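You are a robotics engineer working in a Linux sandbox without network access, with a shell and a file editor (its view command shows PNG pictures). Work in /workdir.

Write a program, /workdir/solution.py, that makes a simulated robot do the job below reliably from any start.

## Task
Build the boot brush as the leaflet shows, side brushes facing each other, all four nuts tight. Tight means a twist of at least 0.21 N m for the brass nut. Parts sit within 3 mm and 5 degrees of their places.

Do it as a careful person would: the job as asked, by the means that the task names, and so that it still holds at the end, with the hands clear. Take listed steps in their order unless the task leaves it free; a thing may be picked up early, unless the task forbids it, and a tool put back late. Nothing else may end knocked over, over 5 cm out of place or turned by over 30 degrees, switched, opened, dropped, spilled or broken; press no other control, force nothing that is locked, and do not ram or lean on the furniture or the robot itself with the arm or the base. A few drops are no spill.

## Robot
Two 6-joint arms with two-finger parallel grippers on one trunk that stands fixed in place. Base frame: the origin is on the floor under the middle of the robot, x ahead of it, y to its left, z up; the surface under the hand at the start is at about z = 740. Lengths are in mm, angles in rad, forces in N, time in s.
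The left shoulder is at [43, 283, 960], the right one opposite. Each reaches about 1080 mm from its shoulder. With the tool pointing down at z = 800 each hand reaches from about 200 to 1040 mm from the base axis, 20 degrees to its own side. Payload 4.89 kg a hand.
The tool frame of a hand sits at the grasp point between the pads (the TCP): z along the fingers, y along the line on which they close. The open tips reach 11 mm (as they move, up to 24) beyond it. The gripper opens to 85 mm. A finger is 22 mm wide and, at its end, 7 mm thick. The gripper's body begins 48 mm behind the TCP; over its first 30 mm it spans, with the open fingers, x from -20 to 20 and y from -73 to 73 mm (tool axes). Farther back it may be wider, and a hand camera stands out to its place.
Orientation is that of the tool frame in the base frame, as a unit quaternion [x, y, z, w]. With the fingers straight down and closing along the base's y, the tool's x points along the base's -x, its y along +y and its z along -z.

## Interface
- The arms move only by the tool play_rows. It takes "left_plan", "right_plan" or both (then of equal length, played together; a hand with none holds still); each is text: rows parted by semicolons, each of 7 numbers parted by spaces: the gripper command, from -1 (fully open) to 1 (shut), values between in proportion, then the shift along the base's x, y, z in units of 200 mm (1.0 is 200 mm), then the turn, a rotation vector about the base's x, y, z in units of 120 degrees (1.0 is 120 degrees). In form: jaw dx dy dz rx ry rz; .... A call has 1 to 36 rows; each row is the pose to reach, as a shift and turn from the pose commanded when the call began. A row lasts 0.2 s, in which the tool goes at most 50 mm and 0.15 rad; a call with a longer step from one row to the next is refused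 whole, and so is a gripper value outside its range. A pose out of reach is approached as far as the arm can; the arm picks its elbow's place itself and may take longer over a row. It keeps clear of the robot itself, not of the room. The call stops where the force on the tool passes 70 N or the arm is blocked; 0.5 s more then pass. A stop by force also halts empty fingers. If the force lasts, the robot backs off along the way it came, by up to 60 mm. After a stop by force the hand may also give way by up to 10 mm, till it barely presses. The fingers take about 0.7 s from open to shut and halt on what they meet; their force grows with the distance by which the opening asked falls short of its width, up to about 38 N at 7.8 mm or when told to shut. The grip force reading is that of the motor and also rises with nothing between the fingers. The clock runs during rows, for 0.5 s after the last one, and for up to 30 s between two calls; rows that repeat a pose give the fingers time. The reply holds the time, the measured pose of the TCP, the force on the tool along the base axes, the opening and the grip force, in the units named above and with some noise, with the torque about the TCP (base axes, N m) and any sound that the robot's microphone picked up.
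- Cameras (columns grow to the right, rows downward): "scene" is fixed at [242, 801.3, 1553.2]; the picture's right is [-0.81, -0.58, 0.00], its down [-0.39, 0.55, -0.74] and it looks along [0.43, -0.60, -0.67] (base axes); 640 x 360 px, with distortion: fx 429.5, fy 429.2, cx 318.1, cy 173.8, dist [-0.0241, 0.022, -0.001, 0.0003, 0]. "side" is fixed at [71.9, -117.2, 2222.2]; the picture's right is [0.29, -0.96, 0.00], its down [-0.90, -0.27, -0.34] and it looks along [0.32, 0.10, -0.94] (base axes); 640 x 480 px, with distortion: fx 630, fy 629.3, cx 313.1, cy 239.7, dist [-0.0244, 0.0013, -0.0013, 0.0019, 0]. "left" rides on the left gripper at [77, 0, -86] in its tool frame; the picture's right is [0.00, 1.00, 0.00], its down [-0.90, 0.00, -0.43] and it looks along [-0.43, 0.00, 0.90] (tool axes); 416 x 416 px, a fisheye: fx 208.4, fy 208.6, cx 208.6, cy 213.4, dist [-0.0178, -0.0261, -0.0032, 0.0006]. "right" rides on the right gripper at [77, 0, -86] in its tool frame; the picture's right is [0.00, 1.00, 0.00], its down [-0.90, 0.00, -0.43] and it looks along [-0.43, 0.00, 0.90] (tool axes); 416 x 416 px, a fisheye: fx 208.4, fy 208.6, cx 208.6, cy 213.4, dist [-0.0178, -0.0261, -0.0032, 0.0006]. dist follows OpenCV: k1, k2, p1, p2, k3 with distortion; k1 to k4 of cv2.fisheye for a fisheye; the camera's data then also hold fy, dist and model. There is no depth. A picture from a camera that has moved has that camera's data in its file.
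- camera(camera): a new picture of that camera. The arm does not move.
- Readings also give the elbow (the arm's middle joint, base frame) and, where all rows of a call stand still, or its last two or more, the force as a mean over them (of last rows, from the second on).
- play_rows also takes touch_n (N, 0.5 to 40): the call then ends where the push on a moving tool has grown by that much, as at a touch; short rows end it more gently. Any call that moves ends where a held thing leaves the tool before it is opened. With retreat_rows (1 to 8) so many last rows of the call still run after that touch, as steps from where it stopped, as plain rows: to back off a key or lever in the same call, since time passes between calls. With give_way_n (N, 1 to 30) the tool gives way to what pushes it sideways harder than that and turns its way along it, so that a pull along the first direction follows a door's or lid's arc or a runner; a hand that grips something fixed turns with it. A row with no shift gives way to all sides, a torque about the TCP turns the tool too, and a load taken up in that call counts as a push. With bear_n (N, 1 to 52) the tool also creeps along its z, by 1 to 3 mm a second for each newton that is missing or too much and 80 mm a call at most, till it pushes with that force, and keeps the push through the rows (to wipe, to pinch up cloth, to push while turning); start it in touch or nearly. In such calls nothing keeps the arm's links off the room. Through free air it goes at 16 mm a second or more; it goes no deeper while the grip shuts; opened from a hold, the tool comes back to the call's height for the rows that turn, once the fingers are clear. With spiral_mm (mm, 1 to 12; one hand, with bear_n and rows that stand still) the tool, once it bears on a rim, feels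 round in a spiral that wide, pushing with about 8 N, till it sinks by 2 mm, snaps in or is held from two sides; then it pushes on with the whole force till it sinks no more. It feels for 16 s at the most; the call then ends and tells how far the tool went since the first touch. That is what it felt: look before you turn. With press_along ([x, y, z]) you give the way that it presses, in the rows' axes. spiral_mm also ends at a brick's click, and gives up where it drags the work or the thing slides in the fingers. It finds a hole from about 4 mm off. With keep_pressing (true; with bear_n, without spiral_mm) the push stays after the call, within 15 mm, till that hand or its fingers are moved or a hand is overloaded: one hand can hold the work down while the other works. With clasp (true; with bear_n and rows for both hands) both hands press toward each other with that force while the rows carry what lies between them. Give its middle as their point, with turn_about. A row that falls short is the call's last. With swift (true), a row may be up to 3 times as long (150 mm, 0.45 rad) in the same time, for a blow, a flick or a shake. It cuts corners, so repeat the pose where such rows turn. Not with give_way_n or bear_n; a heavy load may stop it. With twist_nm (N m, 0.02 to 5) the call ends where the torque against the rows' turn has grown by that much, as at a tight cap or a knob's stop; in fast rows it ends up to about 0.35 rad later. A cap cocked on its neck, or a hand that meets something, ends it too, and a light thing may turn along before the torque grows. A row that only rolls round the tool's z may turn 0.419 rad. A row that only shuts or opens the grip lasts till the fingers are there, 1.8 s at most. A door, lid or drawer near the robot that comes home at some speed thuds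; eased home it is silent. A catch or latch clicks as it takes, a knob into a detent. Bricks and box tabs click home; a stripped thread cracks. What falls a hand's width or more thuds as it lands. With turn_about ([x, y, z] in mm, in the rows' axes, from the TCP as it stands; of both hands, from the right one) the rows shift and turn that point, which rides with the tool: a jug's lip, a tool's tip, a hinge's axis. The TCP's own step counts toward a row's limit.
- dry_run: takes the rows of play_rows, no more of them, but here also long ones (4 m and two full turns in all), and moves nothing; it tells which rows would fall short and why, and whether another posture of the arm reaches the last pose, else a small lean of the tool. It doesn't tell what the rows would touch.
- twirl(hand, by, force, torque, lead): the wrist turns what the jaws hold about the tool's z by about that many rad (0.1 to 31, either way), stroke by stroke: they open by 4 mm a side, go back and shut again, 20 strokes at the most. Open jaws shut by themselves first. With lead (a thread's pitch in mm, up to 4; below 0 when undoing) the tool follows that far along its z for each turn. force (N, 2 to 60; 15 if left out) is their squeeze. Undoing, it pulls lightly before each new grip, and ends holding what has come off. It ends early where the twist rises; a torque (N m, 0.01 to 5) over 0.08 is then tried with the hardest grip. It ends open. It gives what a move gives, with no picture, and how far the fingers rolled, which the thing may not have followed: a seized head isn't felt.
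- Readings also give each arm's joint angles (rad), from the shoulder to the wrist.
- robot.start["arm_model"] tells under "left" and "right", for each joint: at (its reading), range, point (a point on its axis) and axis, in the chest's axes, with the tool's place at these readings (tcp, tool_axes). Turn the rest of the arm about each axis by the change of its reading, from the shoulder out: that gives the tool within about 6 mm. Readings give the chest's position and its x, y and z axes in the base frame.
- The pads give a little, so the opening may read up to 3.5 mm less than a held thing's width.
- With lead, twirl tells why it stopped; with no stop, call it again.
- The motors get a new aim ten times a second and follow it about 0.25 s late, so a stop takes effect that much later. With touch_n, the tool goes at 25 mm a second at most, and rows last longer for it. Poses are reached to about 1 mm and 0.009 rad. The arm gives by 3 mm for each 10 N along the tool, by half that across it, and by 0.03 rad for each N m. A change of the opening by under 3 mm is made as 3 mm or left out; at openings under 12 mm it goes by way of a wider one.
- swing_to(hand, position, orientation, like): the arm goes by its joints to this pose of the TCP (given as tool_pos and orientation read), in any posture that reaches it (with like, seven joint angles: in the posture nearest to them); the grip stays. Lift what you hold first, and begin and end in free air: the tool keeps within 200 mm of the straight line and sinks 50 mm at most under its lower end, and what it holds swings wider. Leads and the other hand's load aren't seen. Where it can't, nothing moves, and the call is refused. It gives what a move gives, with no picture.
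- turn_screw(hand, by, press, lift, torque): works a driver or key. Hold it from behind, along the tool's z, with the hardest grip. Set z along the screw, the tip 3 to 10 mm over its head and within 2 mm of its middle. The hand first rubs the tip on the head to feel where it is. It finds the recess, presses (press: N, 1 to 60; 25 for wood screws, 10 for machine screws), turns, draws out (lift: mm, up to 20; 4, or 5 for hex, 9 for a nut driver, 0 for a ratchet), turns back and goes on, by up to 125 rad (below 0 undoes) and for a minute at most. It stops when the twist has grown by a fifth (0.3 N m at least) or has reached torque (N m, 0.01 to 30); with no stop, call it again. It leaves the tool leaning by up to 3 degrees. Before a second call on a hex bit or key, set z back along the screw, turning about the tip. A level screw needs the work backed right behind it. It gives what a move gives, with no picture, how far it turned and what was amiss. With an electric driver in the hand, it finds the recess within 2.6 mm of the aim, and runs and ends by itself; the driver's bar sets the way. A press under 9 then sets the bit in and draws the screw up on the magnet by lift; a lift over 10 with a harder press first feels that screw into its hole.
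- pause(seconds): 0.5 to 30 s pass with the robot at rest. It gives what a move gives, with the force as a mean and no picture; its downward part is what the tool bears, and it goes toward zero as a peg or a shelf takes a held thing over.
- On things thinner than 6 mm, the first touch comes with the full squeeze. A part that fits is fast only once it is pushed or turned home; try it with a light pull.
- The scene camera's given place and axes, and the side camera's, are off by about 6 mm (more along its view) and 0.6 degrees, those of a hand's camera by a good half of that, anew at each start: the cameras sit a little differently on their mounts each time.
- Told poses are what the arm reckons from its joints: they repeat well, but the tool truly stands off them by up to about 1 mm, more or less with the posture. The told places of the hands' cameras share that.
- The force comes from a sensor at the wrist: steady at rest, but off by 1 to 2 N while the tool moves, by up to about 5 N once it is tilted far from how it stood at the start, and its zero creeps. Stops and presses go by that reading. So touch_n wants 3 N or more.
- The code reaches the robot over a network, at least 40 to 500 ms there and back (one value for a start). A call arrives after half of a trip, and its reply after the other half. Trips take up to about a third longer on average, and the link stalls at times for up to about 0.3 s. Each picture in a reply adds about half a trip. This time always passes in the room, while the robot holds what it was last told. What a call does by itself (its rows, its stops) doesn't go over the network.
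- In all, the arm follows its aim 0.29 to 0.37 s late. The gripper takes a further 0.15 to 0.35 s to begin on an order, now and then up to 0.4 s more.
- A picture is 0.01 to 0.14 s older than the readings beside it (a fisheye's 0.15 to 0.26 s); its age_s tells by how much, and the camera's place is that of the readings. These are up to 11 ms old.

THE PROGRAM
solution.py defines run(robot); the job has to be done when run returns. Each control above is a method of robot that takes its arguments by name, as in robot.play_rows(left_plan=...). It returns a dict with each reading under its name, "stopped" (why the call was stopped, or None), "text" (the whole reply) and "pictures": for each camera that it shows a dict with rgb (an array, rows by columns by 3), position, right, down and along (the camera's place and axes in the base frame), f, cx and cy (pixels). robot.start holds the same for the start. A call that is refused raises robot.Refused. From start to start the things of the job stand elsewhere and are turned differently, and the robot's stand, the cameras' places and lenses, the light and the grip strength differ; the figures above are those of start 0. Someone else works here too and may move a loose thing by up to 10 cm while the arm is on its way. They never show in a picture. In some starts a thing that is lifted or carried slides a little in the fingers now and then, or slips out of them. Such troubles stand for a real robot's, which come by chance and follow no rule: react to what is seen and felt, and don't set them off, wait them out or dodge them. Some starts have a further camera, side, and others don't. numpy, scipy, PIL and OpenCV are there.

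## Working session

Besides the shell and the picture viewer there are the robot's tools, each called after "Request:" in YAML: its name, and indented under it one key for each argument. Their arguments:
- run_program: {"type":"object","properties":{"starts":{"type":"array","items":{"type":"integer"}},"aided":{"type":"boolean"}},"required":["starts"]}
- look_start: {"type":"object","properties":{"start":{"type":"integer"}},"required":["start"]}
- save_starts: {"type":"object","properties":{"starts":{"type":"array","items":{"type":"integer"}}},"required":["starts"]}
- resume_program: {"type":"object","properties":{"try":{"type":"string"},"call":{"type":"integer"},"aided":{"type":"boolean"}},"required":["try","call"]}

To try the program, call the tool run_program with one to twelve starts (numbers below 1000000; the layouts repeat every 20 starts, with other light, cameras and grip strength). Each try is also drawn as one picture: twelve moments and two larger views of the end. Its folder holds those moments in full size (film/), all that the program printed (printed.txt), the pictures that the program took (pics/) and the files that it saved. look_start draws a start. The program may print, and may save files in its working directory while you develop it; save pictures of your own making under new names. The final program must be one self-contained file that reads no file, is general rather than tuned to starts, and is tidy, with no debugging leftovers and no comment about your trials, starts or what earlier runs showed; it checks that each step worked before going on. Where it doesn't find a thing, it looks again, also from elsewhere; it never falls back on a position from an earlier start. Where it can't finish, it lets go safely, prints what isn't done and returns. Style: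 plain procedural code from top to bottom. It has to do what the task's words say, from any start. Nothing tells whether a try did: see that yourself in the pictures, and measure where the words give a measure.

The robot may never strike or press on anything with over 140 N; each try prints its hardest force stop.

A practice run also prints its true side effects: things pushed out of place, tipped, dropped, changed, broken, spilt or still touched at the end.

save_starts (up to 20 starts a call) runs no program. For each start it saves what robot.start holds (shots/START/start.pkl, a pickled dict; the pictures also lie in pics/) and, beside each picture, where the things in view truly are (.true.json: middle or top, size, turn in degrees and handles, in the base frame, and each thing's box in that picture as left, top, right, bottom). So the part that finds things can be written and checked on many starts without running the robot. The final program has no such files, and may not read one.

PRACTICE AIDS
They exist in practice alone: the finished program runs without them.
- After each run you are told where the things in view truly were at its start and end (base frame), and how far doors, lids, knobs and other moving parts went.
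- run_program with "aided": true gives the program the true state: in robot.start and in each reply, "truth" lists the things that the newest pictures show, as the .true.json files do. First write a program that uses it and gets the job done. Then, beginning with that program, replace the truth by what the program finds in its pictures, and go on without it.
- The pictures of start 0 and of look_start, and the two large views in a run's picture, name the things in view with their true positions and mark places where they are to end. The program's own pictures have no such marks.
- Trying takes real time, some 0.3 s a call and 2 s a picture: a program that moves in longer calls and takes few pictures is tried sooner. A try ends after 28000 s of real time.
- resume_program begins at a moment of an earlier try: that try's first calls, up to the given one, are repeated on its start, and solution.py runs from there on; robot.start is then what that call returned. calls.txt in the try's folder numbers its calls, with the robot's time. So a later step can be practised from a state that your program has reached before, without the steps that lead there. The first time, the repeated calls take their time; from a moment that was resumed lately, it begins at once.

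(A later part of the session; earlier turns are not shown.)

```bash
cd /workdir; wc -l src/*; cat src/40_job.py
```

```text
  231 src/10_shapes.py
  393 src/20_vision.py
  209 src/25_fallen.py
  264 src/30_motion.py
  594 src/40_job.py
 1691 total


# ---------------------------------------------------------------- looking round

def can_look_from(job, arm, pose):
    points = hand_skin(gap_of(job, arm), load_boxes(job, arm))
    return in_reach(arm, pose) and clearance(job, arm, pose, points, scene_boxes(job)) > 20


def views_from(job, arm, poses):
    """Pictures from those of the poses that the hand can take."""
    views = []
    for pose in poses:
        if can_look_from(job, arm, pose):
            travel(job, arm, pose, rest=3)
            views.append(take_view(job, arm))
            mark_materials(job, views[-1])
    return views


def survey(job, shift):
    """Pictures of the whole table from above, by both hands."""
    views = []
    for arm, side in ARMS.items():
        make_room(job, arm)
        spots = np.add([(470, 450), (750, 450), (750, 270), (730, 90), (470, 90), (470, 270)], shift)
        views += views_from(job, arm, [frame(x, side * y, job.table + SURVEY_HEIGHT) for x, y in spots])
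    return views


def calibrate(job, arm):
    """Find how the camera sits on the hand, from views all round the base."""
    x, y, _ = moved(job.base.pose, (0, -14, 0))
    make_room(job, arm)
    stances = [(-2, 0, 210, 0), (-1, 20, 260, 0.3), (0, 0, 210, 0),
               (0, 90, 220, -0.45), (1, 20, 260, 0.3), (2, 0, 210, 0)]
    middle = frame(x, y, job.table, azimuth(arm, (x, y)))
    views = views_from(job, arm, [middle @ frame(z=height, yaw=yaw) @ frame(-back, pitch=pitch)
                                  for yaw, back, height, pitch in stances])
    pose, mount, match = fit_mount(job, views, job.base) if len(views) > 2 else (None, None, 0)
    if match < 0.7:
        raise Trouble("the base does not look as it should")
    job.base.pose, job.mount[arm] = pose, mount
    job.calibrated[arm] = pose[2, 3]
    job.table = np.mean(list(job.calibrated.values()))


def inspect(job, thing):
    """Take a camera round a part to see just how it lies, and forget the part if it is not there."""
    x, y, _ = moved(thing.pose, middle_of(thing.kind))
    top, tours = max(heights_of(thing.kind, thing.pose).max(), job.table + 35), {arm: [] for arm in ARMS}
    for arm, (yaw, back) in product(ARMS, ((-2.3, 70), (-0.8, 70), (0, -40), (0.8, 70), (2.3, 70))):
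        poses = [frame(x, y, top + height, yaw + azimuth(arm, (x, y))) @ frame(-back) for height in (60, 110, 170)]
        tours[arm] += [pose for pose in poses if can_look_from(job, arm, pose)][:1]
    arm = max(ARMS, key=lambda arm: (len(tours[arm]), ARMS[arm] * y))
    make_room(job, arm)
    set_gap(job, arm, 85)
    views = views_from(job, arm, tours[arm])
    match, pose = fit_fallen(job, views, thing) if views else (0, None)
    if match < 0.22:
        forget(job, thing)
    else:
        settle_lie(job, views, thing, pose)


def inspect_doubtful(job):
    for thing in job.things:
        if thing.lie in (None, "propped"):
            inspect(job, thing)


def take_stock(job):
    """Free both hands and find everything on the table anew, from other places too if need be."""
    free_hands(job)
    views, untouched = [], len(job.calibrated) < len(ARMS)
    for shift in SURVEY_SHIFTS:
        views += survey(job, shift)
        find_table(job, views)
        if not find_base(job, views):
            continue
        if len(job.calibrated) < len(ARMS):
            find_standing(job, views, SHAPES)
            for arm in reversed(ARMS):
                calibrate(job, arm)
            job.things = [thing for thing in job.things if thing.kind not in HANDLING]
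        leaflets = [thing for thing in job.things if thing.kind == "leaflet"]
        check_things(job, views)
        find_standing(job, views, SHAPES if untouched else ["leaflet"])
        job.things += leaflets[:missing(job, "leaflet")]
        find_fallen(job, views)
        inspect_doubtful(job)
        if not any(missing(job, kind) for kind in SHAPES):
            break
    if not job.calibrated:
        raise Trouble("the base is nowhere to be seen")


def look_at(job, arm, thing, poses):
    """Measure where a thing stands, and make sure that the last view still agrees. Returns the views."""
    views = views_from(job, arm, poses)
    if not views:
        raise Trouble(f"no view of the {thing.kind}")
    pose, match = fit_standing(job, views, thing)
    put_at(job, thing, pose)
    last_pose, last_match = fit_standing(job, views[-1:], thing)
    if min(match, last_match) < 0.25 or norm((last_pose - pose)[:3, 3]) > 4:
        raise Trouble(f"the {thing.kind} is not where it was")
    return views


# ---------------------------------------------------------------- picking up and setting down

def new_grip(pose, width, gap, lies=("upright",), merit=0.0):
    """The hand's pose on a part, what lies between the fingers, how far they open before,
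    and the lies in which the part can be set down. Only a scoop has a path that leads to it."""
    return SimpleNamespace(pose=pose, width=width, gap=min(85, gap), lies=lies, merit=merit, path=[pose], home=frame())


def holds(y, z, width, turns, back=0.0, margin=14.0):
    return [new_grip(frame(0, y, z, np.radians(turn)) @ frame(back), width, width + margin) for turn in turns]


def handling(grips, entry, guides, short=0, carrier=None):
    """How a part is fitted.

    grips: how it is held. entry: how far over its seat it first meets its guides. guides: how far
    out the points lie that must line up. short: how far over its seat the fingers have to let it
    go. carrier: the kind of part by which its seat is measured, if not by the base alone.
    """
    return SimpleNamespace(grips=grips, entry=entry, guides=guides, short=short, carrier=carrier)


HANDLING = {
    "sole brush": handling(holds(0, 28, 36, (0, 180), back=8), entry=10, guides=35),
    "heel bar": handling(holds(0, 32, 16, (0, 180)), entry=16, guides=45),
    "cheek": handling(holds(-8.5, 99, 15, (0, 180), margin=12), entry=130, guides=55),
    "side brush": handling(holds(0, 61, 72, (90, 270)), entry=60, guides=36, short=17, carrier="cheek"),
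    "top rail": handling(holds(0, 24.4, 32, (0, 180)), entry=25, guides=55),
    "nut": handling(holds(0, 26.5, 30, range(0, 360, 45)), entry=17, guides=0, carrier="top rail"),
}

# Where a part can be pinched just to move it: a box of it, and the axis along which the fingers close on that.
PINCHES = {
    "sole brush": [(box(-50, 50, -17.3, 17.3, 0, 40), axis) for axis in (1, 2)],
    "heel bar": [(box(-60, 60, -8, 8, 0, 33), axis) for axis in (1, 2)],
    "cheek": [(box(-25, 25, -16, -1, 45, 105), 1), (box(-70, 70, -16, 16, 0, 45), 1)]
    + [(box(30 * s, 70 * s, y, 16, z, 105), axis) for s in (-1, 1) for y, z, axis in ((-16, 0, 1), (-1, 45, 0))],
    "side brush": [(box(-36, 36, -6, 6, 0, 59), 0), (box(-25, 25, -6, 38, 4, 55), 1), (box(-25, 25, 6, 38, 4, 55), 2)],
    "top rail": [(box(-70, 70, -16, 16, 0, 8), axis) for axis in (1, 2)],
    "nut": [(boxes_at(frame(yaw=k * np.pi / 4), [box(-3, 3, -15, 15, 4, 14)])[0], 1) for k in range(4)],
}
LEANS = [np.radians(quarter + more) for quarter in range(0, 360, 90) for more in (0, 22, 37, 45, 53, 68)]


@lru_cache
def hand_corners(*gaps):
    return skin([part for gap in gaps for part in hand_boxes(gap)] + grown(WRIST_BOXES, 5), 500)


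def pinch_at(kind, pinch, approach, slide):
    """The deepest grip on a pinch box from this side that keeps clear of the part itself, and
    of the table in each lie in which the hand then points down. None if the pads get too little hold."""
    (middle, half), axis = pinch
    grid = np.stack(np.meshgrid(*[np.arange(0.5 - h, h) if k != axis else 0 for k, h in enumerate(half)]), -1)
    face = moved(inv(approach) @ middle, grid.reshape(-1, 3))
    x, top = face[face[:, 2] > face[:, 2].max() - 0.1].mean(0)[[0, 2]]
    width = 2 * half[axis]
    gap, tip = min(85, width + 14), tip_reach(width)
    pose, lies = approach @ frame(x + slide, 0, top + tip - 36), []
    for lie, turn in LIES.items():
        hand = laid(kind, turn, 0, 0, 0) @ pose
        if tilt_of(hand) < 0.96 and abs(hand[2, 1]) < 0.01:
            pose = pose @ frame(z=max(0, 2.5 - moved(hand, hand_corners(width, gap))[:, 2].min()) / hand[2, 2])
            lies.append(lie)
    while lies:
        spots = moved(inv(pose) @ approach, face)
        under = spots[(abs(spots[:, 0]) < 11) & (spots[:, 2] > -tip) & (spots[:, 2] < 30 - tip)]
        if len(under) < min(75, 0.4 * len(face), 3 * size_of(kind).min()):
            break
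        if all(distance(moved(pose, finger_skin(opening)), SHAPES[kind].boxes) > room
               for opening, room in ((gap, 3), (width + 3, 0.4))):
            merit = (5 * min(1, len(under) / min(300, len(face))) - abs(under[:, 0].mean()) / 4
                     - norm(moved(pose, under.mean(0)) - middle_of(kind)) / 12
                     - 4 * max(tilt_of(LIES[lie] @ pose) for lie in lies))
            return new_grip(pose, width, gap, lies, merit)
        pose = pose @ frame(z=3)
    return None


@lru_cache
def spare_grips(kind):
    """Grips from all sides that do for moving a part, and for turning it from one of their lies into another."""
    grips, slides = [], np.linspace(-1, 1, 11) * max(11, size_of(kind).max() / 4)
    for pinch, lean, camera in product(PINCHES[kind], LEANS, (0, np.pi)):
        closing = [frame(yaw=np.pi / 2), frame(), frame(roll=np.pi / 2)][pinch[1]]
        approach = pinch[0][0] @ closing @ frame(pitch=lean) @ frame(yaw=camera)
        grips += [pinch_at(kind, pinch, approach, slide) for slide in slides]
    return sorted(filter(None, grips), key=lambda grip: -grip.merit)


def tipped(angle):
    """A cheek's turn about the lower edge of its pocket side."""
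    return frame(y=16, roll=angle) @ frame(y=-16)


def scoops():
    """Grips for a cheek that lies on its pocket and is too wide for the fingers: one of them
    hooks in under the pocket's wall and tips the cheek up till the wall lies between the pads."""
    grips = []
    for angle in np.radians((40, 47, 54)):
        for grip in holds(-8.5, 112.5, 15, (0, 180), margin=37):
            end, finger = tipped(angle) @ grip.pose, moved(tipped(angle), (0, grip.gap / 2 - 8.5, 105))
            edges = [(0, -1, 108)] + [moved(tipped(part), (0, -1, 105)) for part in np.linspace(0, angle - 0.2, 6)]
            grip.path = [frame(*edge - finger) @ end for edge in edges] + [end]
            grip.home, grip.merit = tipped(np.pi / 2), -30 * angle
            grips.append(grip)
    return grips


def drawn_up(pose, by):
    """The hand's pose when it is drawn upward by so much, the fingers keeping to their planes."""
    return frame(*by * unit((0, 0, 1) - pose[2, 1] * pose[:3, 1])) @ pose


def room_at(job, arm, pose, gap, load=(), without=()):
    """The hand's clearance on its way down to the pose; below zero if it is out of reach."""
    way = [drawn_up(pose, by) for by in (0, 30, 60, 100)]
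    if not all(in_reach(arm, at) for at in way):
        return -50
    points, obstacles = hand_skin(gap, load), scene_boxes(job, without) + grown(job.walls, 20)
    return min(clearance(job, arm, at, points, obstacles) for at in way)


def whim(job):
    """A random addition to a merit, so that after a setback another way gets its turn."""
    return job.setbacks * job.dice.normal()


def pick(job, arm, thing, grip):
    make_room(job, arm)
    lie, thing.lie = thing.lie, None
    if lie == "upright":
        set_gap(job, arm, 85)
        above = frame(*coords(raised(thing.pose @ grip.pose, 65))[:4])
        if not any(can_look_from(job, arm, pose) for pose in (above, raised(above, 60))):
            above = raised(above, 70)
        views = look_at(job, arm, thing, [above @ frame(60, z=30), raised(above, 60), above])
        pose, _ = fit_either_way(job, views, thing)
        if pose[:3, 0] @ thing.pose[:3, 0] < 0:
            thing.pose, thing.lie = pose, lie
            raise Trouble(f"the {thing.kind} faces the other way")
    path = [thing.pose @ pose for pose in grip.path]
    goal = path[-1]
    set_gap(job, arm, grip.gap)
    travel(job, arm, drawn_up(path[0], 65))
    if lower(job, arm, path[0], 6, 4) > 2:
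        raise Trouble(f"the fingers met something on their way down to the {thing.kind}")
    if len(path) > 1:
        move(job, arm, *path[1:], step=5)
    land(job, arm, goal, [(0, 0, 0)], 0.5)
    set_gap(job, arm, 0)
    if abs(gap_of(job, arm) - grip.width) > 3.5:
        set_gap(job, arm, grip.gap)
        raise Trouble(f"the fingers did not close on the {thing.kind}")
    x, _, z, _, pitch, _ = coords(inv(hand_pose(job, arm)) @ goal)
    thing.home, thing.width = thing.pose @ grip.home, gap_of(job, arm)
    thing.pose, thing.holder = frame(x, 0, z, pitch=pitch) @ inv(grip.pose), arm
    if any(grip is other for other in HANDLING[thing.kind].grips):
        thing.pose = fit_held(job, take_view(job, arm), thing)
    move(job, arm, raised(goal, 25), step=15, rest=2)
    check_hold(job, arm)
    thing.lie = lie


def check_hold(job, arm):
    thing = held_by(job, arm)
    if abs(gap_of(job, arm) - thing.width) > 1.5:
        raise Trouble(f"the {thing.kind} has slid in the fingers")


def set_down(job, arm, place):
    """Stand what the hand holds on the table, feeling for the touch."""
    thing = held_by(job, arm)
    goal = place @ inv(thing.pose)
    make_room(job, arm)
    travel(job, arm, raised(goal, 45))
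    lower(job, arm, raised(goal, -5), 6)
    thing.pose, thing.holder = place, None
    set_gap(job, arm, min(85, thing.width + 12))
    move(job, arm, raised(job.aim[arm], 65), step=15)


def put_back(job, arm):
    """Put what the hand holds back where it came from, or on a free spot if the way there is barred."""
    thing = held_by(job, arm)
    try:
        set_down(job, arm, thing.home)
    except Trouble:
        if not held_by(job, arm):
            raise
        set_down(job, arm, free_place(job, arm, lie_of(thing.home)))


def free_hands(job):
    """Empty both hands and raise them."""
    for arm in ARMS:
        if held_by(job, arm):
            put_back(job, arm)
    for arm in ARMS:
        rise(job, arm)
        set_gap(job, arm, 85)


def over_table(job, point, margin):
    middle, half = job.top[0]
    return (np.abs(moved(inv(middle), (*point[:2], 0)))[:2] < half[:2] - margin).all()


def roomy_spots(job, arm):
    """Some spots on the table with room round them, in easy reach of both arms if may be: merit, x, y."""
    obstacles, spots, apart = scene_boxes(job), [], []
    for x, y in product(range(280, 900, 25), range(-600, 601, 25)):
        hand = frame(x, y, job.table + 120, azimuth(arm, (x, y)))
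        if in_reach(arm, hand, 40) and over_table(job, (x, y), 85):
            room = distance(np.array([[x, y, job.table + 10], [x, y, job.table + 120]]), obstacles)
            spots.append((min(room, 130) + 60 * all(in_reach(other, hand, 50) for other in ARMS) - abs(y) / 50, x, y))
    for spot in sorted(spots, reverse=True):
        if all(np.hypot(spot[1] - x, spot[2] - y) > 60 for _, x, y in apart):
            apart.append(spot)
    return apart[:20]


def free_place(job, arm, lie):
    """A roomy pose on the table in this lie for what the hand holds, from which it can be taken on further."""
    thing, places = held_by(job, arm), []
    kind, gap = thing.kind, min(85, thing.width + 12)
    for (merit, x, y), yaw in product(roomy_spots(job, arm), np.arange(12) * np.pi / 6):
        place = laid(kind, frame(yaw=yaw) @ LIES[lie], x, y, job.table)
        hand = place @ inv(thing.pose)
        room = room_at(job, arm, hand, gap, load_boxes(job, arm))
        if room > 10:
            places.append((min(room, 35) + merit / 4 - strain(arm, raised(hand, 100)) + whim(job), place))
    places = [place for _, place in sorted(places, key=lambda entry: -entry[0])]
    if not places:
        raise Trouble(f"no room to set the {kind} down")
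    onward = [grip for grip in spare_grips(kind) if lie in grip.lies and best_lie(kind, grip) != lie][:40]
    grips = onward if turns_left(kind, lie) else HANDLING[kind].grips
    for place in places[:25]:
        above = raised(place @ inv(thing.pose), 45)
        if any(ways_to_pick(job, new_thing(kind, place), grips)) and route(job, arm, above):
            return place
    return places[0]


# ---------------------------------------------------------------- fitting a part

def search_pattern(guides):
    """Shifts of a part to try in turn, nearest first."""
    shifts = [frame()]
    for radius, count in ((0.65, 6), (1.3, 10)):
        shifts += [frame(radius * np.cos(a), radius * np.sin(a)) for a in np.arange(count) * 2 * np.pi / count]
        if guides:
            shifts += [frame(yaw=sign * radius / guides) for sign in (-1, 1)]
    return shifts


def enter(job, arm, thing, seat):
    """Feel the held part onto its guides with light touches, lifting it between them."""
    how = HANDLING[thing.kind]
    guides = moved(thing.pose, [(-how.guides, 0, 0), (how.guides, 0, 0)])
    check_hold(job, arm)
    if lower(job, arm, seat @ frame(z=how.entry + 1.5) @ inv(thing.pose), 6) > 1.5:
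        raise Trouble(f"the {thing.kind} hangs lower in the fingers than it did")
    for shift in search_pattern(how.guides):
        land(job, arm, seat @ shift @ frame(z=how.entry + 1.5) @ inv(thing.pose), guides, 0.3)
        start = job.aim[arm]
        for depth in (3.2, 5, 7.5):
            play(job, arm, [raised(start, -depth)] * 2)
            if give_of(job, arm) > 2.2:
                break
        else:
            return
        move(job, arm, start)
    raise Trouble(f"the {thing.kind} did not go on")


def line_up(job, arm, thing, seat):
    """Bring the held part over its seat and measure that from close by. Returns the seat's pose."""
    how, base = HANDLING[thing.kind], job.base
    high = base.pose @ seat @ frame(z=max(STUD_TOP + 25 - seat[2, 3], how.entry + 25)) @ inv(thing.pose)
    views = look_at(job, arm, base, [high @ frame(y=side) for side in (-50, 50, 0)])
    near = base.pose @ seat @ frame(z=how.entry + 12) @ inv(thing.pose)
    travel(job, arm, at_height(near, high[2, 3]))
    if lower(job, arm, near, 8, 5) > 2:
        raise Trouble(f"the {thing.kind} met something on its way down")
    views += [take_view(job, arm, settle=True)]
    put_at(job, base, fit_standing(job, views, base, (2.5, 1.5, 1.5), (1, 1, 0.05, 0.005))[0])
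    carriers = [other for other in job.things if other.kind == how.carrier and other.seat is not None]
    if not carriers:
        return base.pose @ seat
    carrier = min(carriers, key=lambda other: norm((other.pose - near)[:2, 3]))
    return fit_standing(job, views, carrier, (6, 4, 2.5, 1.5, 1.5), (2, 2, 0.05, 0.01))[0] @ inv(carrier.seat) @ seat


def press_home(job, arm, thing, goal):
    """Slide the part down its guides, let go and press on its top, which also tells its height."""
    how, grip = HANDLING[thing.kind], inv(thing.pose)
    end = at_height(job.aim[arm], (goal @ grip)[2, 3] + how.short)
    if lower(job, arm, raised(end, -3 * (not how.short)), 8) > 11:
        raise Trouble(f"the {thing.kind} did not go all the way down")
    thing.holder = None
    set_gap(job, arm, thing.width + 5)
    top = goal[2, 3] + max(middle[2, 3] + half[2] for middle, half in SHAPES[thing.kind].boxes) + tip_reach(0)
    move(job, arm, at_height(job.aim[arm], top + how.short + 14), step=15)
    set_gap(job, arm, 0)
    proud = lower(job, arm, at_height(job.aim[arm], top - 4), 8) - 4
    move(job, arm, at_height(job.aim[arm], top + how.short + 25), step=15)
    if abs(proud) > 2.5:
        set_gap(job, arm, thing.width + 8)
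        lower(job, arm, at_height(end, (goal @ grip)[2, 3] + max(proud, how.short)), 6)
        set_gap(job, arm, 0)
        thing.holder = arm
        raise Trouble(f"the {thing.kind} stands {proud:.0f} mm off its seat")


def screw_down(job, arm, thing, goal):
    """Turn the nut down its thread till it is tight, setting the hand to its height again and again."""
    grip = goal @ inv(thing.pose)
    lower(job, arm, at_height(job.aim[arm], grip[2, 3] + THREAD - 1), 5, 1)
    forget(job, thing)
    set_gap(job, arm, 44)
    rolled, misses, stops = 0.0, 0, 0
    while rolled < 80 and misses < 3 and stops < 3:
        left = max(0, THREAD - PITCH * rolled / (2 * np.pi))
        move(job, arm, frame(*goal[:2, 3], grip[2, 3] + left, coords(job.aim[arm])[3]), rest=1)
        job.read = job.robot.twirl(hand=arm, by=10, lead=PITCH, torque=NUT_TORQUES[rolled > 50])
        job.aim[arm], stopped = hand_pose(job, arm), job.read["stopped"] or ""
        rolled += job.read["fingers rolled"]
        misses += "nothing" in stopped
        stops += bool(stopped)
        set_gap(job, arm, 44)
        if "torque asked" in stopped and PITCH * rolled / (2 * np.pi) > THREAD - 1.2:
            break
    else:
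        if misses == 3:
            raise Trouble("the nut is not on its stud")
        job.flaws.append("a nut is on its stud, but may not be tight")
    job.things.append(thing)
    move(job, arm, raised(job.aim[arm], 40), step=15)


def fit(job, arm, thing, seat):
    goal = line_up(job, arm, thing, seat)
    enter(job, arm, thing, goal)
    (screw_down if thing.kind == "nut" else press_home)(job, arm, thing, goal)
    thing.pose, thing.holder, thing.seat = goal, None, seat


# ---------------------------------------------------------------- the order of work

def strain(arm, pose):
    """How awkward a pose is for the arm."""
    return 0.7 * abs(wrist_turn(arm, pose)) + max(0, stretch(arm, pose) - 650) / 25


def ways_to_pick(job, thing, grips):
    """The arms and grips that can take the thing, each with its merit."""
    for arm, grip in product(ARMS, grips):
        pose = thing.pose @ grip.path[0]
        if tilt_of(pose) < 0.96 and moved(pose, hand_corners(grip.width, grip.gap))[:, 2].min() > job.table - 0.5:
            ends = grip.path[:1] + grip.path[1:][-1:]
            room = min(room_at(job, arm, thing.pose @ end, grip.gap, without=[thing]) for end in ends)
            if room > 2:
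                yield min(room, 12) + grip.merit - strain(arm, raised(pose, 100)) + whim(job), arm, grip


def ways_to_seat(job, kind, arm, grip, seats):
    """The seats, turned as the part allows, to which the arm can bring it in this grip, each with its merit."""
    how, ways = HANDLING[kind], []
    for number, seat in enumerate(seats):
        for spin in {"cheek": [0], "side brush": [0], "nut": range(0, 360, 90)}.get(kind, [0, 180]):
            turned = seat @ frame(yaw=np.radians(spin))
            end = job.base.pose @ turned @ grip.pose
            if in_reach(arm, raised(end, max(STUD_TOP - seat[2, 3], how.entry) + 25)):
                room = room_at(job, arm, raised(end, how.short), grip.width + 5)
                ways.append((min(room, 8) - strain(arm, raised(end, how.entry)), number, turned))
    return ways


def loose_parts(job):
    return [thing for thing in job.things if thing.kind in HANDLING and thing.seat is None]


def choose(job, kind, seats):
    """The loose part, the arm, the grip and the seat that leave the hand most room, or None."""
    grips, ways = HANDLING[kind].grips, []
    ends = {(arm, id(grip)): ways_to_seat(job, kind, arm, grip, seats) for arm in ARMS for grip in grips}
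    for thing in loose_parts(job):
        for merit, arm, grip in ways_to_pick(job, thing, grips) if thing.kind == kind else []:
            ways += [(merit + more, thing, arm, grip, number, seat) for more, number, seat in ends[arm, id(grip)]]
    return max(ways, key=lambda way: way[0])[1:] if ways else None


def best_lie(kind, grip):
    return min(grip.lies, key=lambda lie: turns_left(kind, lie))


def gap_between(thing, others):
    return distance(skin(boxes_of([thing]), 10), boxes_of(others))


def rearrange(job, wanted):
    """Carry one of the wanted parts to a better place, turning it toward upright; or else a near neighbour."""
    near = [thing for thing in loose_parts(job) if gap_between(thing, wanted) < 90]
    for thing in sorted(near, key=lambda thing: (all(thing is not w for w in wanted), gap_between(thing, wanted))):
        kind = thing.kind
        grips = spare_grips(kind) + (scoops() if (kind, lie_of(thing.pose)) == ("cheek", "face down") else [])
        way = max(ways_to_pick(job, thing, grips), default=None,
                  key=lambda way: way[0] - (30 - 8 * job.setbacks) * turns_left(kind, best_lie(kind, way[2])))
        if way:
            _, arm, grip = way
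            pick(job, arm, thing, grip)
            thing.lie = None
            set_down(job, arm, free_place(job, arm, best_lie(kind, grip)))
            inspect_doubtful(job)
            if thing.lie is None:
                raise Trouble(f"the {kind} is not where it was set down")
            return
    raise Trouble(f"no hand can get at the {wanted[0].kind}")


THREAD, PITCH = 7.5, 1.25
NUT_TORQUES = 0.3, 0.25  # the second is for pads that slip before they reach the first
IN_SLOT = frame(0, 5.5, 45)
STEPS = [
    ("sole brush", [frame(0, 0, BOARD_TOP)]),
    ("sole brush", [frame(0, y, BOARD_TOP) for y in (-52, 52)]),
    ("heel bar", [frame(0, -97, BOARD_TOP)]),
    ("cheek", [frame(100 * side, 0, BOARD_TOP, side * np.pi / 2) for side in (-1, 1)]),
    ("side brush", [frame(100 * side, 0, BOARD_TOP, side * np.pi / 2) @ IN_SLOT for side in (-1, 1)]),
    ("top rail", [frame(100 * side, 0, BOARD_TOP + 105, np.pi / 2) for side in (-1, 1)]),
    ("nut", [frame(x, y, BOARD_TOP + 113) for x, y in STUDS]),
]


def fit_next(job, kind, seats):
    """Fit one part of this kind and strike its seat from the list. Returns whether that worked."""
    job.setbacks = 0
    for _ in range(16):
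        try:
            if not job.known:
                take_stock(job)
                job.known = True
            wanted = [thing for thing in loose_parts(job) if thing.kind == kind]
            fallen = [thing for thing in loose_parts(job) if thing.lie != "upright"]
            if not wanted and not fallen:
                if job.setbacks > 1:
                    break
                raise Trouble(f"no {kind} is to be seen")
            way = None if fallen else choose(job, kind, seats)
            if way:
                thing, arm, grip, number, seat = way
                pick(job, arm, thing, grip)
                fit(job, arm, thing, seat)
                del seats[number]
                return True
            rearrange(job, fallen or wanted)
            job.setbacks = 0
        except (Trouble, job.robot.Refused) as trouble:
            print(f"Looking again: {trouble}.")
            job.known, job.setbacks = False, min(3, job.setbacks + 0.5)
    return False


def run(robot):
    base = new_thing("base", frame(z=-1000))
    job = SimpleNamespace(robot=robot, read=robot.start, table=740.0, top=[], walls=[], base=base, things=[base],
                          known=False, calibrated={}, flaws=[], setbacks=0, dice=np.random.default_rng(0),
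                          mount={arm: nominal_mount() for arm in ARMS}, jaw={arm: -1.0 for arm in ARMS})
    job.aim = {arm: hand_pose(job, arm) for arm in ARMS}
    steps = [(kind, list(seats)) for kind, seats in STEPS]
    for kind, seats in steps:
        while seats and fit_next(job, kind, seats):
            pass
        if seats:
            break
    try:
        free_hands(job)
        for arm in ARMS:
            park(job, arm)
    except (Trouble, robot.Refused) as trouble:
        job.flaws.append(str(trouble))
    job.flaws += [f"{len(seats)} x {kind} not fitted" for kind, seats in steps if seats]
    print("Not done: " + "; ".join(job.flaws) if job.flaws else "The boot brush is built and all four nuts are tight.")
```

```bash
cd /workdir; cat src/10_shapes.py src/25_fallen.py
```

```text
"""Build the boot brush: sole brushes, heel bar, cheeks, side brushes, top rails, nuts.

Poses are 4 x 4 matrices in mm. A part's frame sits under its middle, x along its
length and z up. A hand's frame sits at the TCP, z up the wrist, y along the closing
line and x away from the camera, so that a hand pointing down has only a heading.
"""
from functools import lru_cache
from itertools import product
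from types import SimpleNamespace

import cv2
import numpy as np
from numpy.linalg import inv, norm
from scipy.ndimage import gaussian_filter1d
from scipy.spatial.transform import Rotation

ARMS = {"left": 1, "right": -1}
TABLE_COLOUR = np.array([95.0, 120.0, 150.0])
RED, WARM, WHITE, UNBLUE = range(4)


# ---------------------------------------------------------------- geometry

def frame(x=0.0, y=0.0, z=0.0, yaw=0.0, pitch=0.0, roll=0.0):
    pose = np.eye(4)
    pose[:3, :3] = Rotation.from_euler("ZYX", [yaw, pitch, roll]).as_matrix()
    pose[:3, 3] = x, y, z
    return pose


def coords(pose):
    """The arguments of frame() that give this pose."""
    return np.r_[pose[:3, 3], Rotation.from_matrix(pose[:3, :3]).as_euler("ZYX")]


def moved(pose, points):
    return np.asarray(points, float) @ pose[:3, :3].T + pose[:3, 3]


def raised(pose, height):
    return frame(z=height) @ pose


def at_height(pose, z):
    return raised(pose, z - pose[2, 3])


def wrap(angle):
    return (angle + np.pi) % (2 * np.pi) - np.pi


def unit(vectors):
    return vectors / (norm(vectors, axis=-1, keepdims=True) + 1e-12)


def box(x0, x1, y0, y1, z0, z1):
    """A box as the pose of its middle and its half sizes."""
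    return (frame((x0 + x1) / 2, (y0 + y1) / 2, (z0 + z1) / 2),
            np.abs([x1 - x0, y1 - y0, z1 - z0]) / 2)


def boxes_at(pose, boxes):
    return [(pose @ middle, half) for middle, half in boxes]


def skin(boxes, spacing):
    """Points all over the surfaces of the boxes."""
    points = []
    for middle, half in boxes:
        axes = [np.linspace(-h, h, int(np.ceil(2 * h / spacing)) + 1) for h in half]
        grid = np.stack(np.meshgrid(*axes), -1).reshape(-1, 3)
        points.append(moved(middle, grid[(np.abs(grid) > half - 1e-6).any(1)]))
    return np.concatenate(points)


def distance(points, boxes):
    """The least distance from the points to the boxes, below zero inside them."""
    least = np.inf
    for middle, half in boxes:
        out = np.abs((points - middle[:3, 3]) @ middle[:3, :3]) - half
        least = min(least, (norm(np.maximum(out, 0), axis=1) + np.minimum(out.max(1), 0)).min())
    return least


def hidden(points, boxes):
    """Which of the points one of the boxes hides from the origin."""
    blocked = np.zeros(len(points), bool)
    for middle, half in boxes:
        eye = -middle[:3, 3] @ middle[:3, :3]
        ray = points @ middle[:3, :3] + 1e-9
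        a, b = (-half - eye) / ray, (half - eye) / ray
        enter, leave = np.minimum(a, b).max(1), np.maximum(a, b).min(1)
        blocked |= (enter < leave) & (enter < 1) & (leave > 0)
    return blocked


# ---------------------------------------------------------------- shapes
# An edge sample is a row: its point, the normals of the two faces that meet there, the
# shade that falls off outward, 1 if it also shows where both faces are in view, and the
# radius to which it is rounded.

def line(start, end, face, side, shade, sharp=0, rounding=0.0, spacing=3.0):
    start, end = np.array(start, float), np.array(end, float)
    length, trim = norm(end - start), 1.3 + rounding
    count = max(2, int(length / spacing))
    along = np.linspace(trim, length - trim, count)[:, None] / length
    return np.c_[start + (end - start) * along, np.tile([*face, *side, shade, sharp, rounding], (count, 1))]


def outline(corners, z, shade, **options):
    """The edge of a top face whose corners run counter-clockwise."""
    rows = []
    for a, b in zip(corners, corners[1:] + corners[:1]):
        side = unit(np.array([b[1] - a[1], a[0] - b[0], 0.0]))
        rows.append(line((*a, z), (*b, z), (0, 0, 1), side, shade, **options))
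    return np.concatenate(rows)


def rectangle(x0, x1, y0, y1):
    return [(x0, y0), (x1, y0), (x1, y1), (x0, y1)]


def circle(x, y, z, radius, shade, count, sharp=1, rounding=0.0):
    """The rim of a round top, or of a hole if the radius is below zero."""
    angle = np.arange(count) * 2 * np.pi / count
    out = np.c_[np.cos(angle), np.sin(angle), np.zeros(count)]
    return np.c_[(x, y, z) + radius * out, np.tile([0, 0, 1], (count, 1)), out,
                 np.tile([shade, sharp, rounding], (count, 1))]


def skirt(corners, low, high, **options):
    """The lower and the upright edges of a wooden block, which show against the table."""
    rows = []
    for a, b, c in zip(corners, corners[1:] + corners[:1], corners[2:] + corners[:2]):
        face, side = (unit(np.array([q[1] - p[1], p[0] - q[0], 0.0])) for p, q in ((a, b), (b, c)))
        rows += [line((*a, low), (*b, low), face, (0, 0, -1), UNBLUE, **options),
                 line((*b, low), (*b, high), face, side, UNBLUE, **options)]
    return np.concatenate(rows)


BOARD_TOP, STUD_TOP = 24.0, 154.0
BOARD = rectangle(-125.4, 125.4, -114.4, 86.4)
STUDS = [(x, y) for x in (-100, 100) for y in (-55, 55)]
PEGS = [(x, y) for x in (-35, 35) for y in (-52, 0, 52)]
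PINS = [(x, -97) for x in (-45, 45)]
CHEEK_TOP = [(-70, -16), (70, -16), (70, 16), (30, 16), (30, 12), (36.5, 12), (36.5, -1),
             (-36.5, -1), (-36.5, 12), (-30, 12), (-30, 16), (-70, 16)]

# boxes: the solid shape. edges: what is matched in pictures. faces: what shows from
# above, as a material, a rectangle and a height. count: how many the kit holds.
SHAPES = {
    "base": SimpleNamespace(
        count=1, yaws=range(0, 180, 3), flips=[np.eye(4), frame(y=-28, yaw=np.pi)],
        boxes=[box(-125, 125, -114, 86, 0, BOARD_TOP - 1)]
        + [box(x - 4, x + 4, y - 4, y + 4, BOARD_TOP, STUD_TOP) for x, y in STUDS],
        edges=np.concatenate(
            [outline(BOARD, 22.2, UNBLUE, rounding=1.6, spacing=5), skirt(BOARD, 2.3, 22, rounding=5, spacing=5)]
            + [circle(x, y, 34.3, 3.4, RED, 12) for x, y in PEGS]
            + [circle(x, y, 38.6, 2.6, WHITE, 10) for x, y in PINS]
            + [circle(x, y, 154.8, 3.35, WHITE, 24, 0, 1.9) for x, y in STUDS]),
        faces=[("board", (-125, 125, -114, 86), BOARD_TOP)]),
    "sole brush": SimpleNamespace(
        count=3, yaws=range(0, 180, 5), flips=[np.eye(4)],
        boxes=[box(-55, 55, -18, 18, 0, 14), box(-50, 50, -16.5, 16.5, 14, 40)],
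        edges=np.r_[outline(rectangle(-55, 55, -18, 18), 14, UNBLUE, spacing=1.5),
                    skirt(rectangle(-55, 55, -18, 18), 0, 14, spacing=1.5)],
        faces=[("bristle", (-53, 53, -16, 16), 39)]),
    "heel bar": SimpleNamespace(
        count=1, yaws=range(0, 180, 4), flips=[np.eye(4)],
        boxes=[box(-60, 60, -8, 8, 0, 33)],
        edges=outline(rectangle(-59.4, 59.4, -7.5, 7.5), 33.2, WHITE, sharp=1, spacing=1.5),
        faces=[("steel", (-60, 60, -8, 8), 33)]),
    "cheek": SimpleNamespace(
        count=2, yaws=range(0, 360, 5), flips=[np.eye(4), frame(yaw=np.pi)],
        boxes=[box(-70, 70, -16, -1, 0, 105), box(-70, 70, -16, 16, 0, 45),
               box(-70, -36.5, -16, 16, 0, 105), box(36.5, 70, -16, 16, 0, 105),
               box(-70, -30, 12, 16, 0, 105), box(30, 70, 12, 16, 0, 105)],
        edges=np.concatenate([outline(CHEEK_TOP, 105, RED, sharp=1), skirt(rectangle(-70, 70, -16, 16), 0, 105)]
                             + [circle(x, 0, 105, -4.7, RED, 20) for x in (-55, 55)]),
        faces=[("beech", (-70, 70, -16, -1), 105), ("beech", (-70, -34, -1, 16), 105),
               ("beech", (34, 70, -1, 16), 105)]),
    "side brush": SimpleNamespace(
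        count=2, yaws=range(0, 360, 6), flips=[np.eye(4)],
        boxes=[box(-36, 36, -6, 6, 0, 59), box(-25, 25, 6, 38, 4, 55)],
        edges=np.r_[outline(rectangle(-36, 36, -6, 6), 59, WARM, rounding=1, spacing=2),
                    skirt(rectangle(-36, 36, -6, 6), 0, 59, rounding=1, spacing=2)],
        faces=[("board", (-36, 36, -6, 6), 59), ("black", (-25, 25, 6, 38), 55)]),
    "top rail": SimpleNamespace(
        count=2, yaws=range(0, 180, 4), flips=[np.eye(4)],
        boxes=[box(-70, 70, -16, 16, 0, 8)],
        edges=np.concatenate([outline(rectangle(-70, 70, -16, 16), 8, WHITE, sharp=1)]
                             + [circle(x, 0, 8, -4.8, WHITE, 20) for x in (-55, 55)]),
        faces=[("steel", (-70, 70, -16, 16), 8)]),
    "nut": SimpleNamespace(
        count=4, yaws=[0], flips=[np.eye(4)],
        boxes=[box(-14, 14, -5, 5, 0, 14), box(-5, 5, -14, 14, 0, 14), box(-10, 10, -10, 10, 0, 14)],
        edges=np.r_[circle(0, 0, 14, 14.2, WARM, 32), circle(0, 0, 14, -4.5, RED, 24)],
        faces=[("brass", (-13, 13, -13, 13), 14)]),
    "leaflet": SimpleNamespace(
        count=1, yaws=range(-30, 31, 2), flips=[np.eye(4)],
        boxes=[(frame(70, 0, 132, pitch=-1.082) @ frame(z=-10), np.array([150.0, 212.0, 11.0])),
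               box(20, 60, -212, 212, 0, 30), box(60, 105, -212, 212, 0, 105), box(105, 195, -212, 212, 0, 190)],
        edges=np.concatenate(
            [line((0, -210, 1), (0, 210, 1), (-0.883, 0, 0.469), (-0.469, 0, -0.883), RED, 1, spacing=10)]
            + [line((0, s * 210, 1), (70, s * 210, 132), (-0.883, 0, 0.469), (0, s, 0), RED, 1, spacing=10)
               for s in (-1, 1)]),
        faces=[("paper", (0, 30, -210, 210), 28), ("table", (-18, -2, -210, 210), 0),
               ("table", (0, 50, 212, 230), 0), ("table", (0, 50, -230, -212), 0)]),
}


def tip_reach(gap):
    """How far the finger tips reach beyond the TCP at this opening."""
    return np.sqrt(57.5 ** 2 - (gap / 2 - 5.7) ** 2) - 33.0


def hand_boxes(gap):
    """The fingers, their links and the gripper's body, in the hand's frame."""
    tip, y = -tip_reach(gap), gap / 2
    boxes = [box(-22, 22, -45, 45, 46, 110)]
    for s in (-1, 1):
        boxes += [box(-11, 11, s * y, s * (y + 7.5), tip, tip + 38),
                  box(-8, 8, s * y, s * (y + 14), tip + 8, tip + 38),
                  box(-20, 20, s * (y + 1), s * (y + 32), tip + 35, tip + 60),
                  box(-20, 20, s * min(y + 1, 14), s * max(y + 32, 66), tip + 52, 85)]
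    return boxes


# The camera, its bracket, the block opposite to it, and the round wrist.
WRIST_BOXES = [box(-93, -62, -16, 16, 74, 115), box(-62, -40, -8, 8, 90, 140), box(22, 54, -21, 21, 83, 130),
               *(box(-x, x, -y, y, 83, 290) for x, y in ((41, 20), (32, 32), (20, 41)))]


# ---------------------------------------------------------------- finding a part that has fallen
# It may lie in any way, so it is painted over the pictures, piece by piece, till it covers what they show.

def block(x, y0, y1, z0, z1):
    return np.array([(a, b, c) for a in (-x, x) for b in (y0, y1) for c in (z0, z1)], float)


def drum(x, radius, z0, z1):
    return np.concatenate([circle(x, 0, z, radius, 0, 12)[:, :3] for z in (z0, z1)])


# The corners and the material of each convex piece, in their order along the axis that is given first.
PIECES = {
    "sole brush": (2, [(block(55, -18, 18, 0, 14), "beech"), (block(50, -16.5, 16.5, 14, 40), "bristle")]),
    "heel bar": (2, [(drum(x, 3, 0, 0), "hole") for x in (-45, 45)] + [(block(60, -8, 8, 0, 33), "steel")]),
    "cheek": (1, [(block(70, -16, -1, 0, 105), "beech"), (block(70, -1, 16, 0, 45), "beech")]
              + [(block(20, -1, 16, 45, 105) + (x, 0, 0), "beech") for x in (-50, 50)]),
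    "side brush": (1, [(block(36, -6, 6, 0, 59), "board"), (block(25, 6, 38, 4, 55), "black")]),
    "top rail": (2, [(block(70, -16, 16, 0, 8), "steel")]),
    "nut": (2, [(drum(0, 8.5, 0, 4), "brass"), (drum(0, 14.7, 4, 14), "brass")]),
}
CORNERS = {kind: np.concatenate([corners for corners, _ in pieces]) for kind, (_, pieces) in PIECES.items()}
WOODS = {"beech", "board", "bristle"}
TAKEN_FOR = {"sole brush": WOODS, "cheek": WOODS, "side brush": {"board", "bristle", "black"}, "nut": {"brass"},
             "heel bar": {"steel"}, "top rail": {"steel"}, "leaflet": WOODS | {"steel", "black", "brass"}}
LIES = {"upright": frame(), "upside down": frame(roll=np.pi),
        "face up": frame(roll=np.pi / 2), "face down": frame(roll=-np.pi / 2),
        "on one end": frame(pitch=np.pi / 2), "on the other end": frame(pitch=-np.pi / 2)}
PATCH = np.meshgrid(*[np.arange(-125, 126, 1.25)] * 2)


def middle_of(kind):
    return (CORNERS[kind].min(0) + CORNERS[kind].max(0)) / 2


def size_of(kind):
    return np.ptp(CORNERS[kind], axis=0)


def heights_of(kind, pose):
    return moved(pose, CORNERS[kind])[:, 2]


def lie_of(pose):
    return max(LIES, key=lambda lie: LIES[lie][2, :3] @ pose[2, :3])


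def laid(kind, turn, x, y, z):
    """The part's pose when it is turned so, with its middle over x, y and its lowest point at z."""
    pose = turn @ frame(*-middle_of(kind))
    return frame(x - turn[0, 3], y - turn[1, 3], z - heights_of(kind, pose).min()) @ pose


def flipped(kind, pose, axis):
    """The pose after a half turn about one of the part's own axes through its middle."""
    return pose @ frame(*middle_of(kind), *np.eye(3)[2 - axis] * np.pi) @ frame(*-middle_of(kind))


def evidence(job, view, thing):
    """For each material of a part, how far each pixel speaks for or against the part showing there."""
    def covered(boxes, by):
        return silhouette(view, boxes_at(inv(camera_pose(job, view)), grown(boxes, by)))

    like, others, (board, *studs) = view.materials, others_than(job, thing, job.base), boxes_of([job.base])
    open_view = (view.clear > 0) & covered(job.top, -4) & ~covered(studs, 2)
    taken, on_board = covered(boxes_of(others), 1.5), covered([board], -2)
    on_table = ~taken & ~covered([board], 2.5)
    signs = {}
    for name in {name for _, name in PIECES[thing.kind][1]}:
        alike = covered(boxes_of(other for other in others if name in TAKEN_FOR[other.kind]), 3)
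        against_table = (1 - like["table"]) * (0.4 + 0.6 * like[name]) - like["table"]
        signs[name] = open_view * (3 * like[name] if name == "hole" else np.select(
            [taken, on_board, on_table], [~alike * like[name] ** 2 / 2, like[name] - like["board"], against_table]))
    return signs


def stare(job, view, thing):
    """A view's evidence redrawn as if the camera were aimed at the thing: that camera, its range, the evidence."""
    into, aim = inv(camera_pose(job, view)), np.eye(4)
    sight = moved(into @ thing.pose, middle_of(thing.kind))
    aim[:3, :3] = Rotation.align_vectors([sight], [(0, 0, 1)])[0].as_matrix()
    pixels = project(view, moved(aim, np.dstack([*PATCH, np.full(PATCH[0].shape, norm(sight))])))
    signs = {name: sample(sign, pixels) for name, sign in evidence(job, view, thing).items()}
    return inv(aim) @ into, norm(sight), signs


def cover(stares, kind, pose):
    """The mean area in mm2 that speaks for the part having this pose, less what speaks against it."""
    axis, pieces = PIECES[kind]
    total = 0.0
    for into, reach, signs in stares:
        canvas, seen = np.zeros(PATCH[0].shape, np.uint8), into @ pose
        order = -1 if seen[:3, axis] @ seen[:3, 3] > 0 else 1
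        for number, (corners, name) in list(enumerate(pieces, 1))[::order]:
            points = moved(seen, corners)
            spots = ((points[:, :2] * reach / points[:, 2:] + 125) * 16 / 1.25).astype(np.int32)
            if name == "steel":
                cv2.fillConvexPoly(canvas, cv2.convexHull(spots), 0, shift=4)
                spots = spots[np.argsort(corners @ pose[2, :3])[-4:]]
            cv2.fillConvexPoly(canvas, cv2.convexHull(spots), number, shift=4)
        total += sum(signs[name][canvas == number].sum() for number, (_, name) in enumerate(pieces, 1))
    return total * 1.25 ** 2 / len(stares)


def nudge(stares, kind, pose, steps, floor=None):
    """Shift and turn the pose while that makes it cover more; it may also lean and rise if a floor is given."""
    lever, longest = norm(size_of(kind)) / 2, pose[:2, np.argmax(norm(pose[:2, :3], axis=0) * size_of(kind))]
    spot = frame(*moved(pose, middle_of(kind)), np.arctan2(longest[1], longest[0]))
    x, ways = np.array([0, 0, 0, heights_of(kind, pose).min(), 0, 0]), np.eye(6)[:6 if floor else 3]

    def posed(at):
        shift = spot @ frame(*at[:2], 0, *at[[2, 4, 5]] / lever)
        return laid(kind, shift @ inv(spot) @ pose, *shift[:2, 3], max(at[3], floor or 0))

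    best = cover(stares, kind, pose)
    for step in steps:
        for _ in range(12):
            before = best
            for shift in np.r_[ways, -ways] * step:
                score = cover(stares, kind, posed(x + shift))
                if score > best:
                    best, x = score, x + shift
            if best == before:
                break
    return best, posed(x)


def fit_fallen(job, views, thing):
    """How a part lies that is near the thing's pose. Returns the match, 1 being a full view of it, and the pose."""
    kind, stares = thing.kind, [stare(job, view, thing) for view in views]
    x, y, _ = moved(thing.pose, middle_of(kind))
    below = scene_boxes(job, [thing])
    grounds = [z for z in job.table + np.array([BOARD_TOP, BOARD_TOP + 40])
               if distance(np.array([[x, y, z - 5]]), below) < 8]
    level = []
    for ground in [job.table] + grounds:
        for lie in LIES.values():
            poses = [laid(kind, frame(yaw=yaw) @ lie, x, y, ground) for yaw in np.arange(24) * np.pi / 12]
            best = np.argmax([cover(stares, kind, pose) for pose in poses])
            level += [nudge(stares, kind, poses[(best + k) % 24], (8, 3)) for k in (0, 6, 12, 18)]
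    fits = []
    for _, pose in sorted(level, key=lambda fit: -fit[0])[:6]:
        fits.append(nudge(stares, kind, pose, (1.5, 0.6)))
        area, pose = nudge(stares, kind, pose, (5, 2, 0.8), job.table)
        propped = distance(skin(boxes_at(pose, SHAPES[kind].boxes), 6), below) < 6
        fits.append((area - (1.5 if propped else 5) * np.sqrt(abs(area)), pose))
    _, pose = max(fits, key=lambda fit: fit[0])
    area, pose = max((nudge(stares, kind, turned, (0.6, 0.3)) for turned in
                      [pose] + [flipped(kind, pose, axis) for axis in range(3)]), key=lambda fit: fit[0])
    return area / np.prod(size_of(kind)) ** (2 / 3), pose


def turns_left(kind, lie):
    """How many quarter turns it takes to stand a part up from this lie."""
    if lie == "upright" or (lie == "upside down" and kind in ("side brush", "top rail")):
        return 0
    if (kind, lie) == ("cheek", "face down"):
        return 3
    return 1 if "end" in lie or ("face" in lie and kind in ("cheek", "side brush", "nut")) else 2


def settle_lie(job, views, thing, pose):
    """Name the way in which a part lies in this pose, and square it up with the table unless it is propped."""
    kind = thing.kind
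    if kind == "nut":
        pose = pose @ frame(yaw=np.arctan2(pose[2, 1], pose[2, 0]))
    if lie_of(pose) == "upside down" and not turns_left(kind, "upside down"):
        pose = flipped(kind, pose, 1)
    lie, (x, y, _) = lie_of(pose), moved(pose, middle_of(kind))
    thing.lie, thing.pose = lie, laid(kind, frame(yaw=coords(pose @ inv(LIES[lie]))[3]) @ LIES[lie], x, y, job.table)
    if LIES[lie][2, :3] @ pose[2, :3] < 0.99 or heights_of(kind, pose).min() > job.table + 4 or overlaps(job, thing):
        thing.lie, thing.pose = "propped", pose
    elif kind == "nut" and "end" not in lie:
        thing.pose = frame(x, y, job.table)
        wheel_lower_by = job.table - fit_standing(job, views, thing, spread=(3, 3, 4, 0.01))[0][2, 3]
        thing.lie = "upside down" if wheel_lower_by > 2.8 else "upright"
        thing.pose = laid(kind, frame(yaw=coords(job.base.pose)[3]) @ LIES[thing.lie], x, y, job.table)


def sightings(job, views, kind):
    """The places where the views show most of a part's materials that no known thing accounts for."""
    marked, found, size = [], [], size_of(kind)
    for view in views:
        signs = [sign for name, sign in evidence(job, view, new_thing(kind, None)).items() if name != "hole"]
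        marked.append(SimpleNamespace(**{**vars(view), "materials": {
            "table": view.materials["table"], "part": np.max(signs, 0).clip(0) ** 2}}))
    maps = [plan_maps(job, marked, height) for height in (6, 18, 33, 50, 75)]
    score = np.max([cv2.GaussianBlur(shares["part"] * (1 - free), (0, 0), np.median(size) / 3 / CELL)
                    for shares, free in maps], 0)
    while len(found) < 3 and score.max() > 0.02:
        at = np.unravel_index(score.argmax(), score.shape)
        found.append((GRID[0][at], GRID[1][at]))
        score *= np.hypot(GRID[0] - GRID[0][at], GRID[1] - GRID[1][at]) > max(50, 0.7 * size.max())
    return found


def find_fallen(job, views):
    """Add the missing parts that the views show in any lie, the plainest first."""
    while True:
        things = [new_thing(kind, laid(kind, frame(), x, y, job.table))
                  for kind in PIECES if missing(job, kind) for x, y in sightings(job, views, kind)]
        fits = [(*fit_fallen(job, nearest_views(job, views, thing.pose, 4), thing), thing) for thing in things]
        match, pose, thing = max(fits, key=lambda fit: fit[0], default=(0, None, None))
        if match < 0.15:
            return
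        thing.pose, thing.lie = pose, None
        job.things.append(thing)
```

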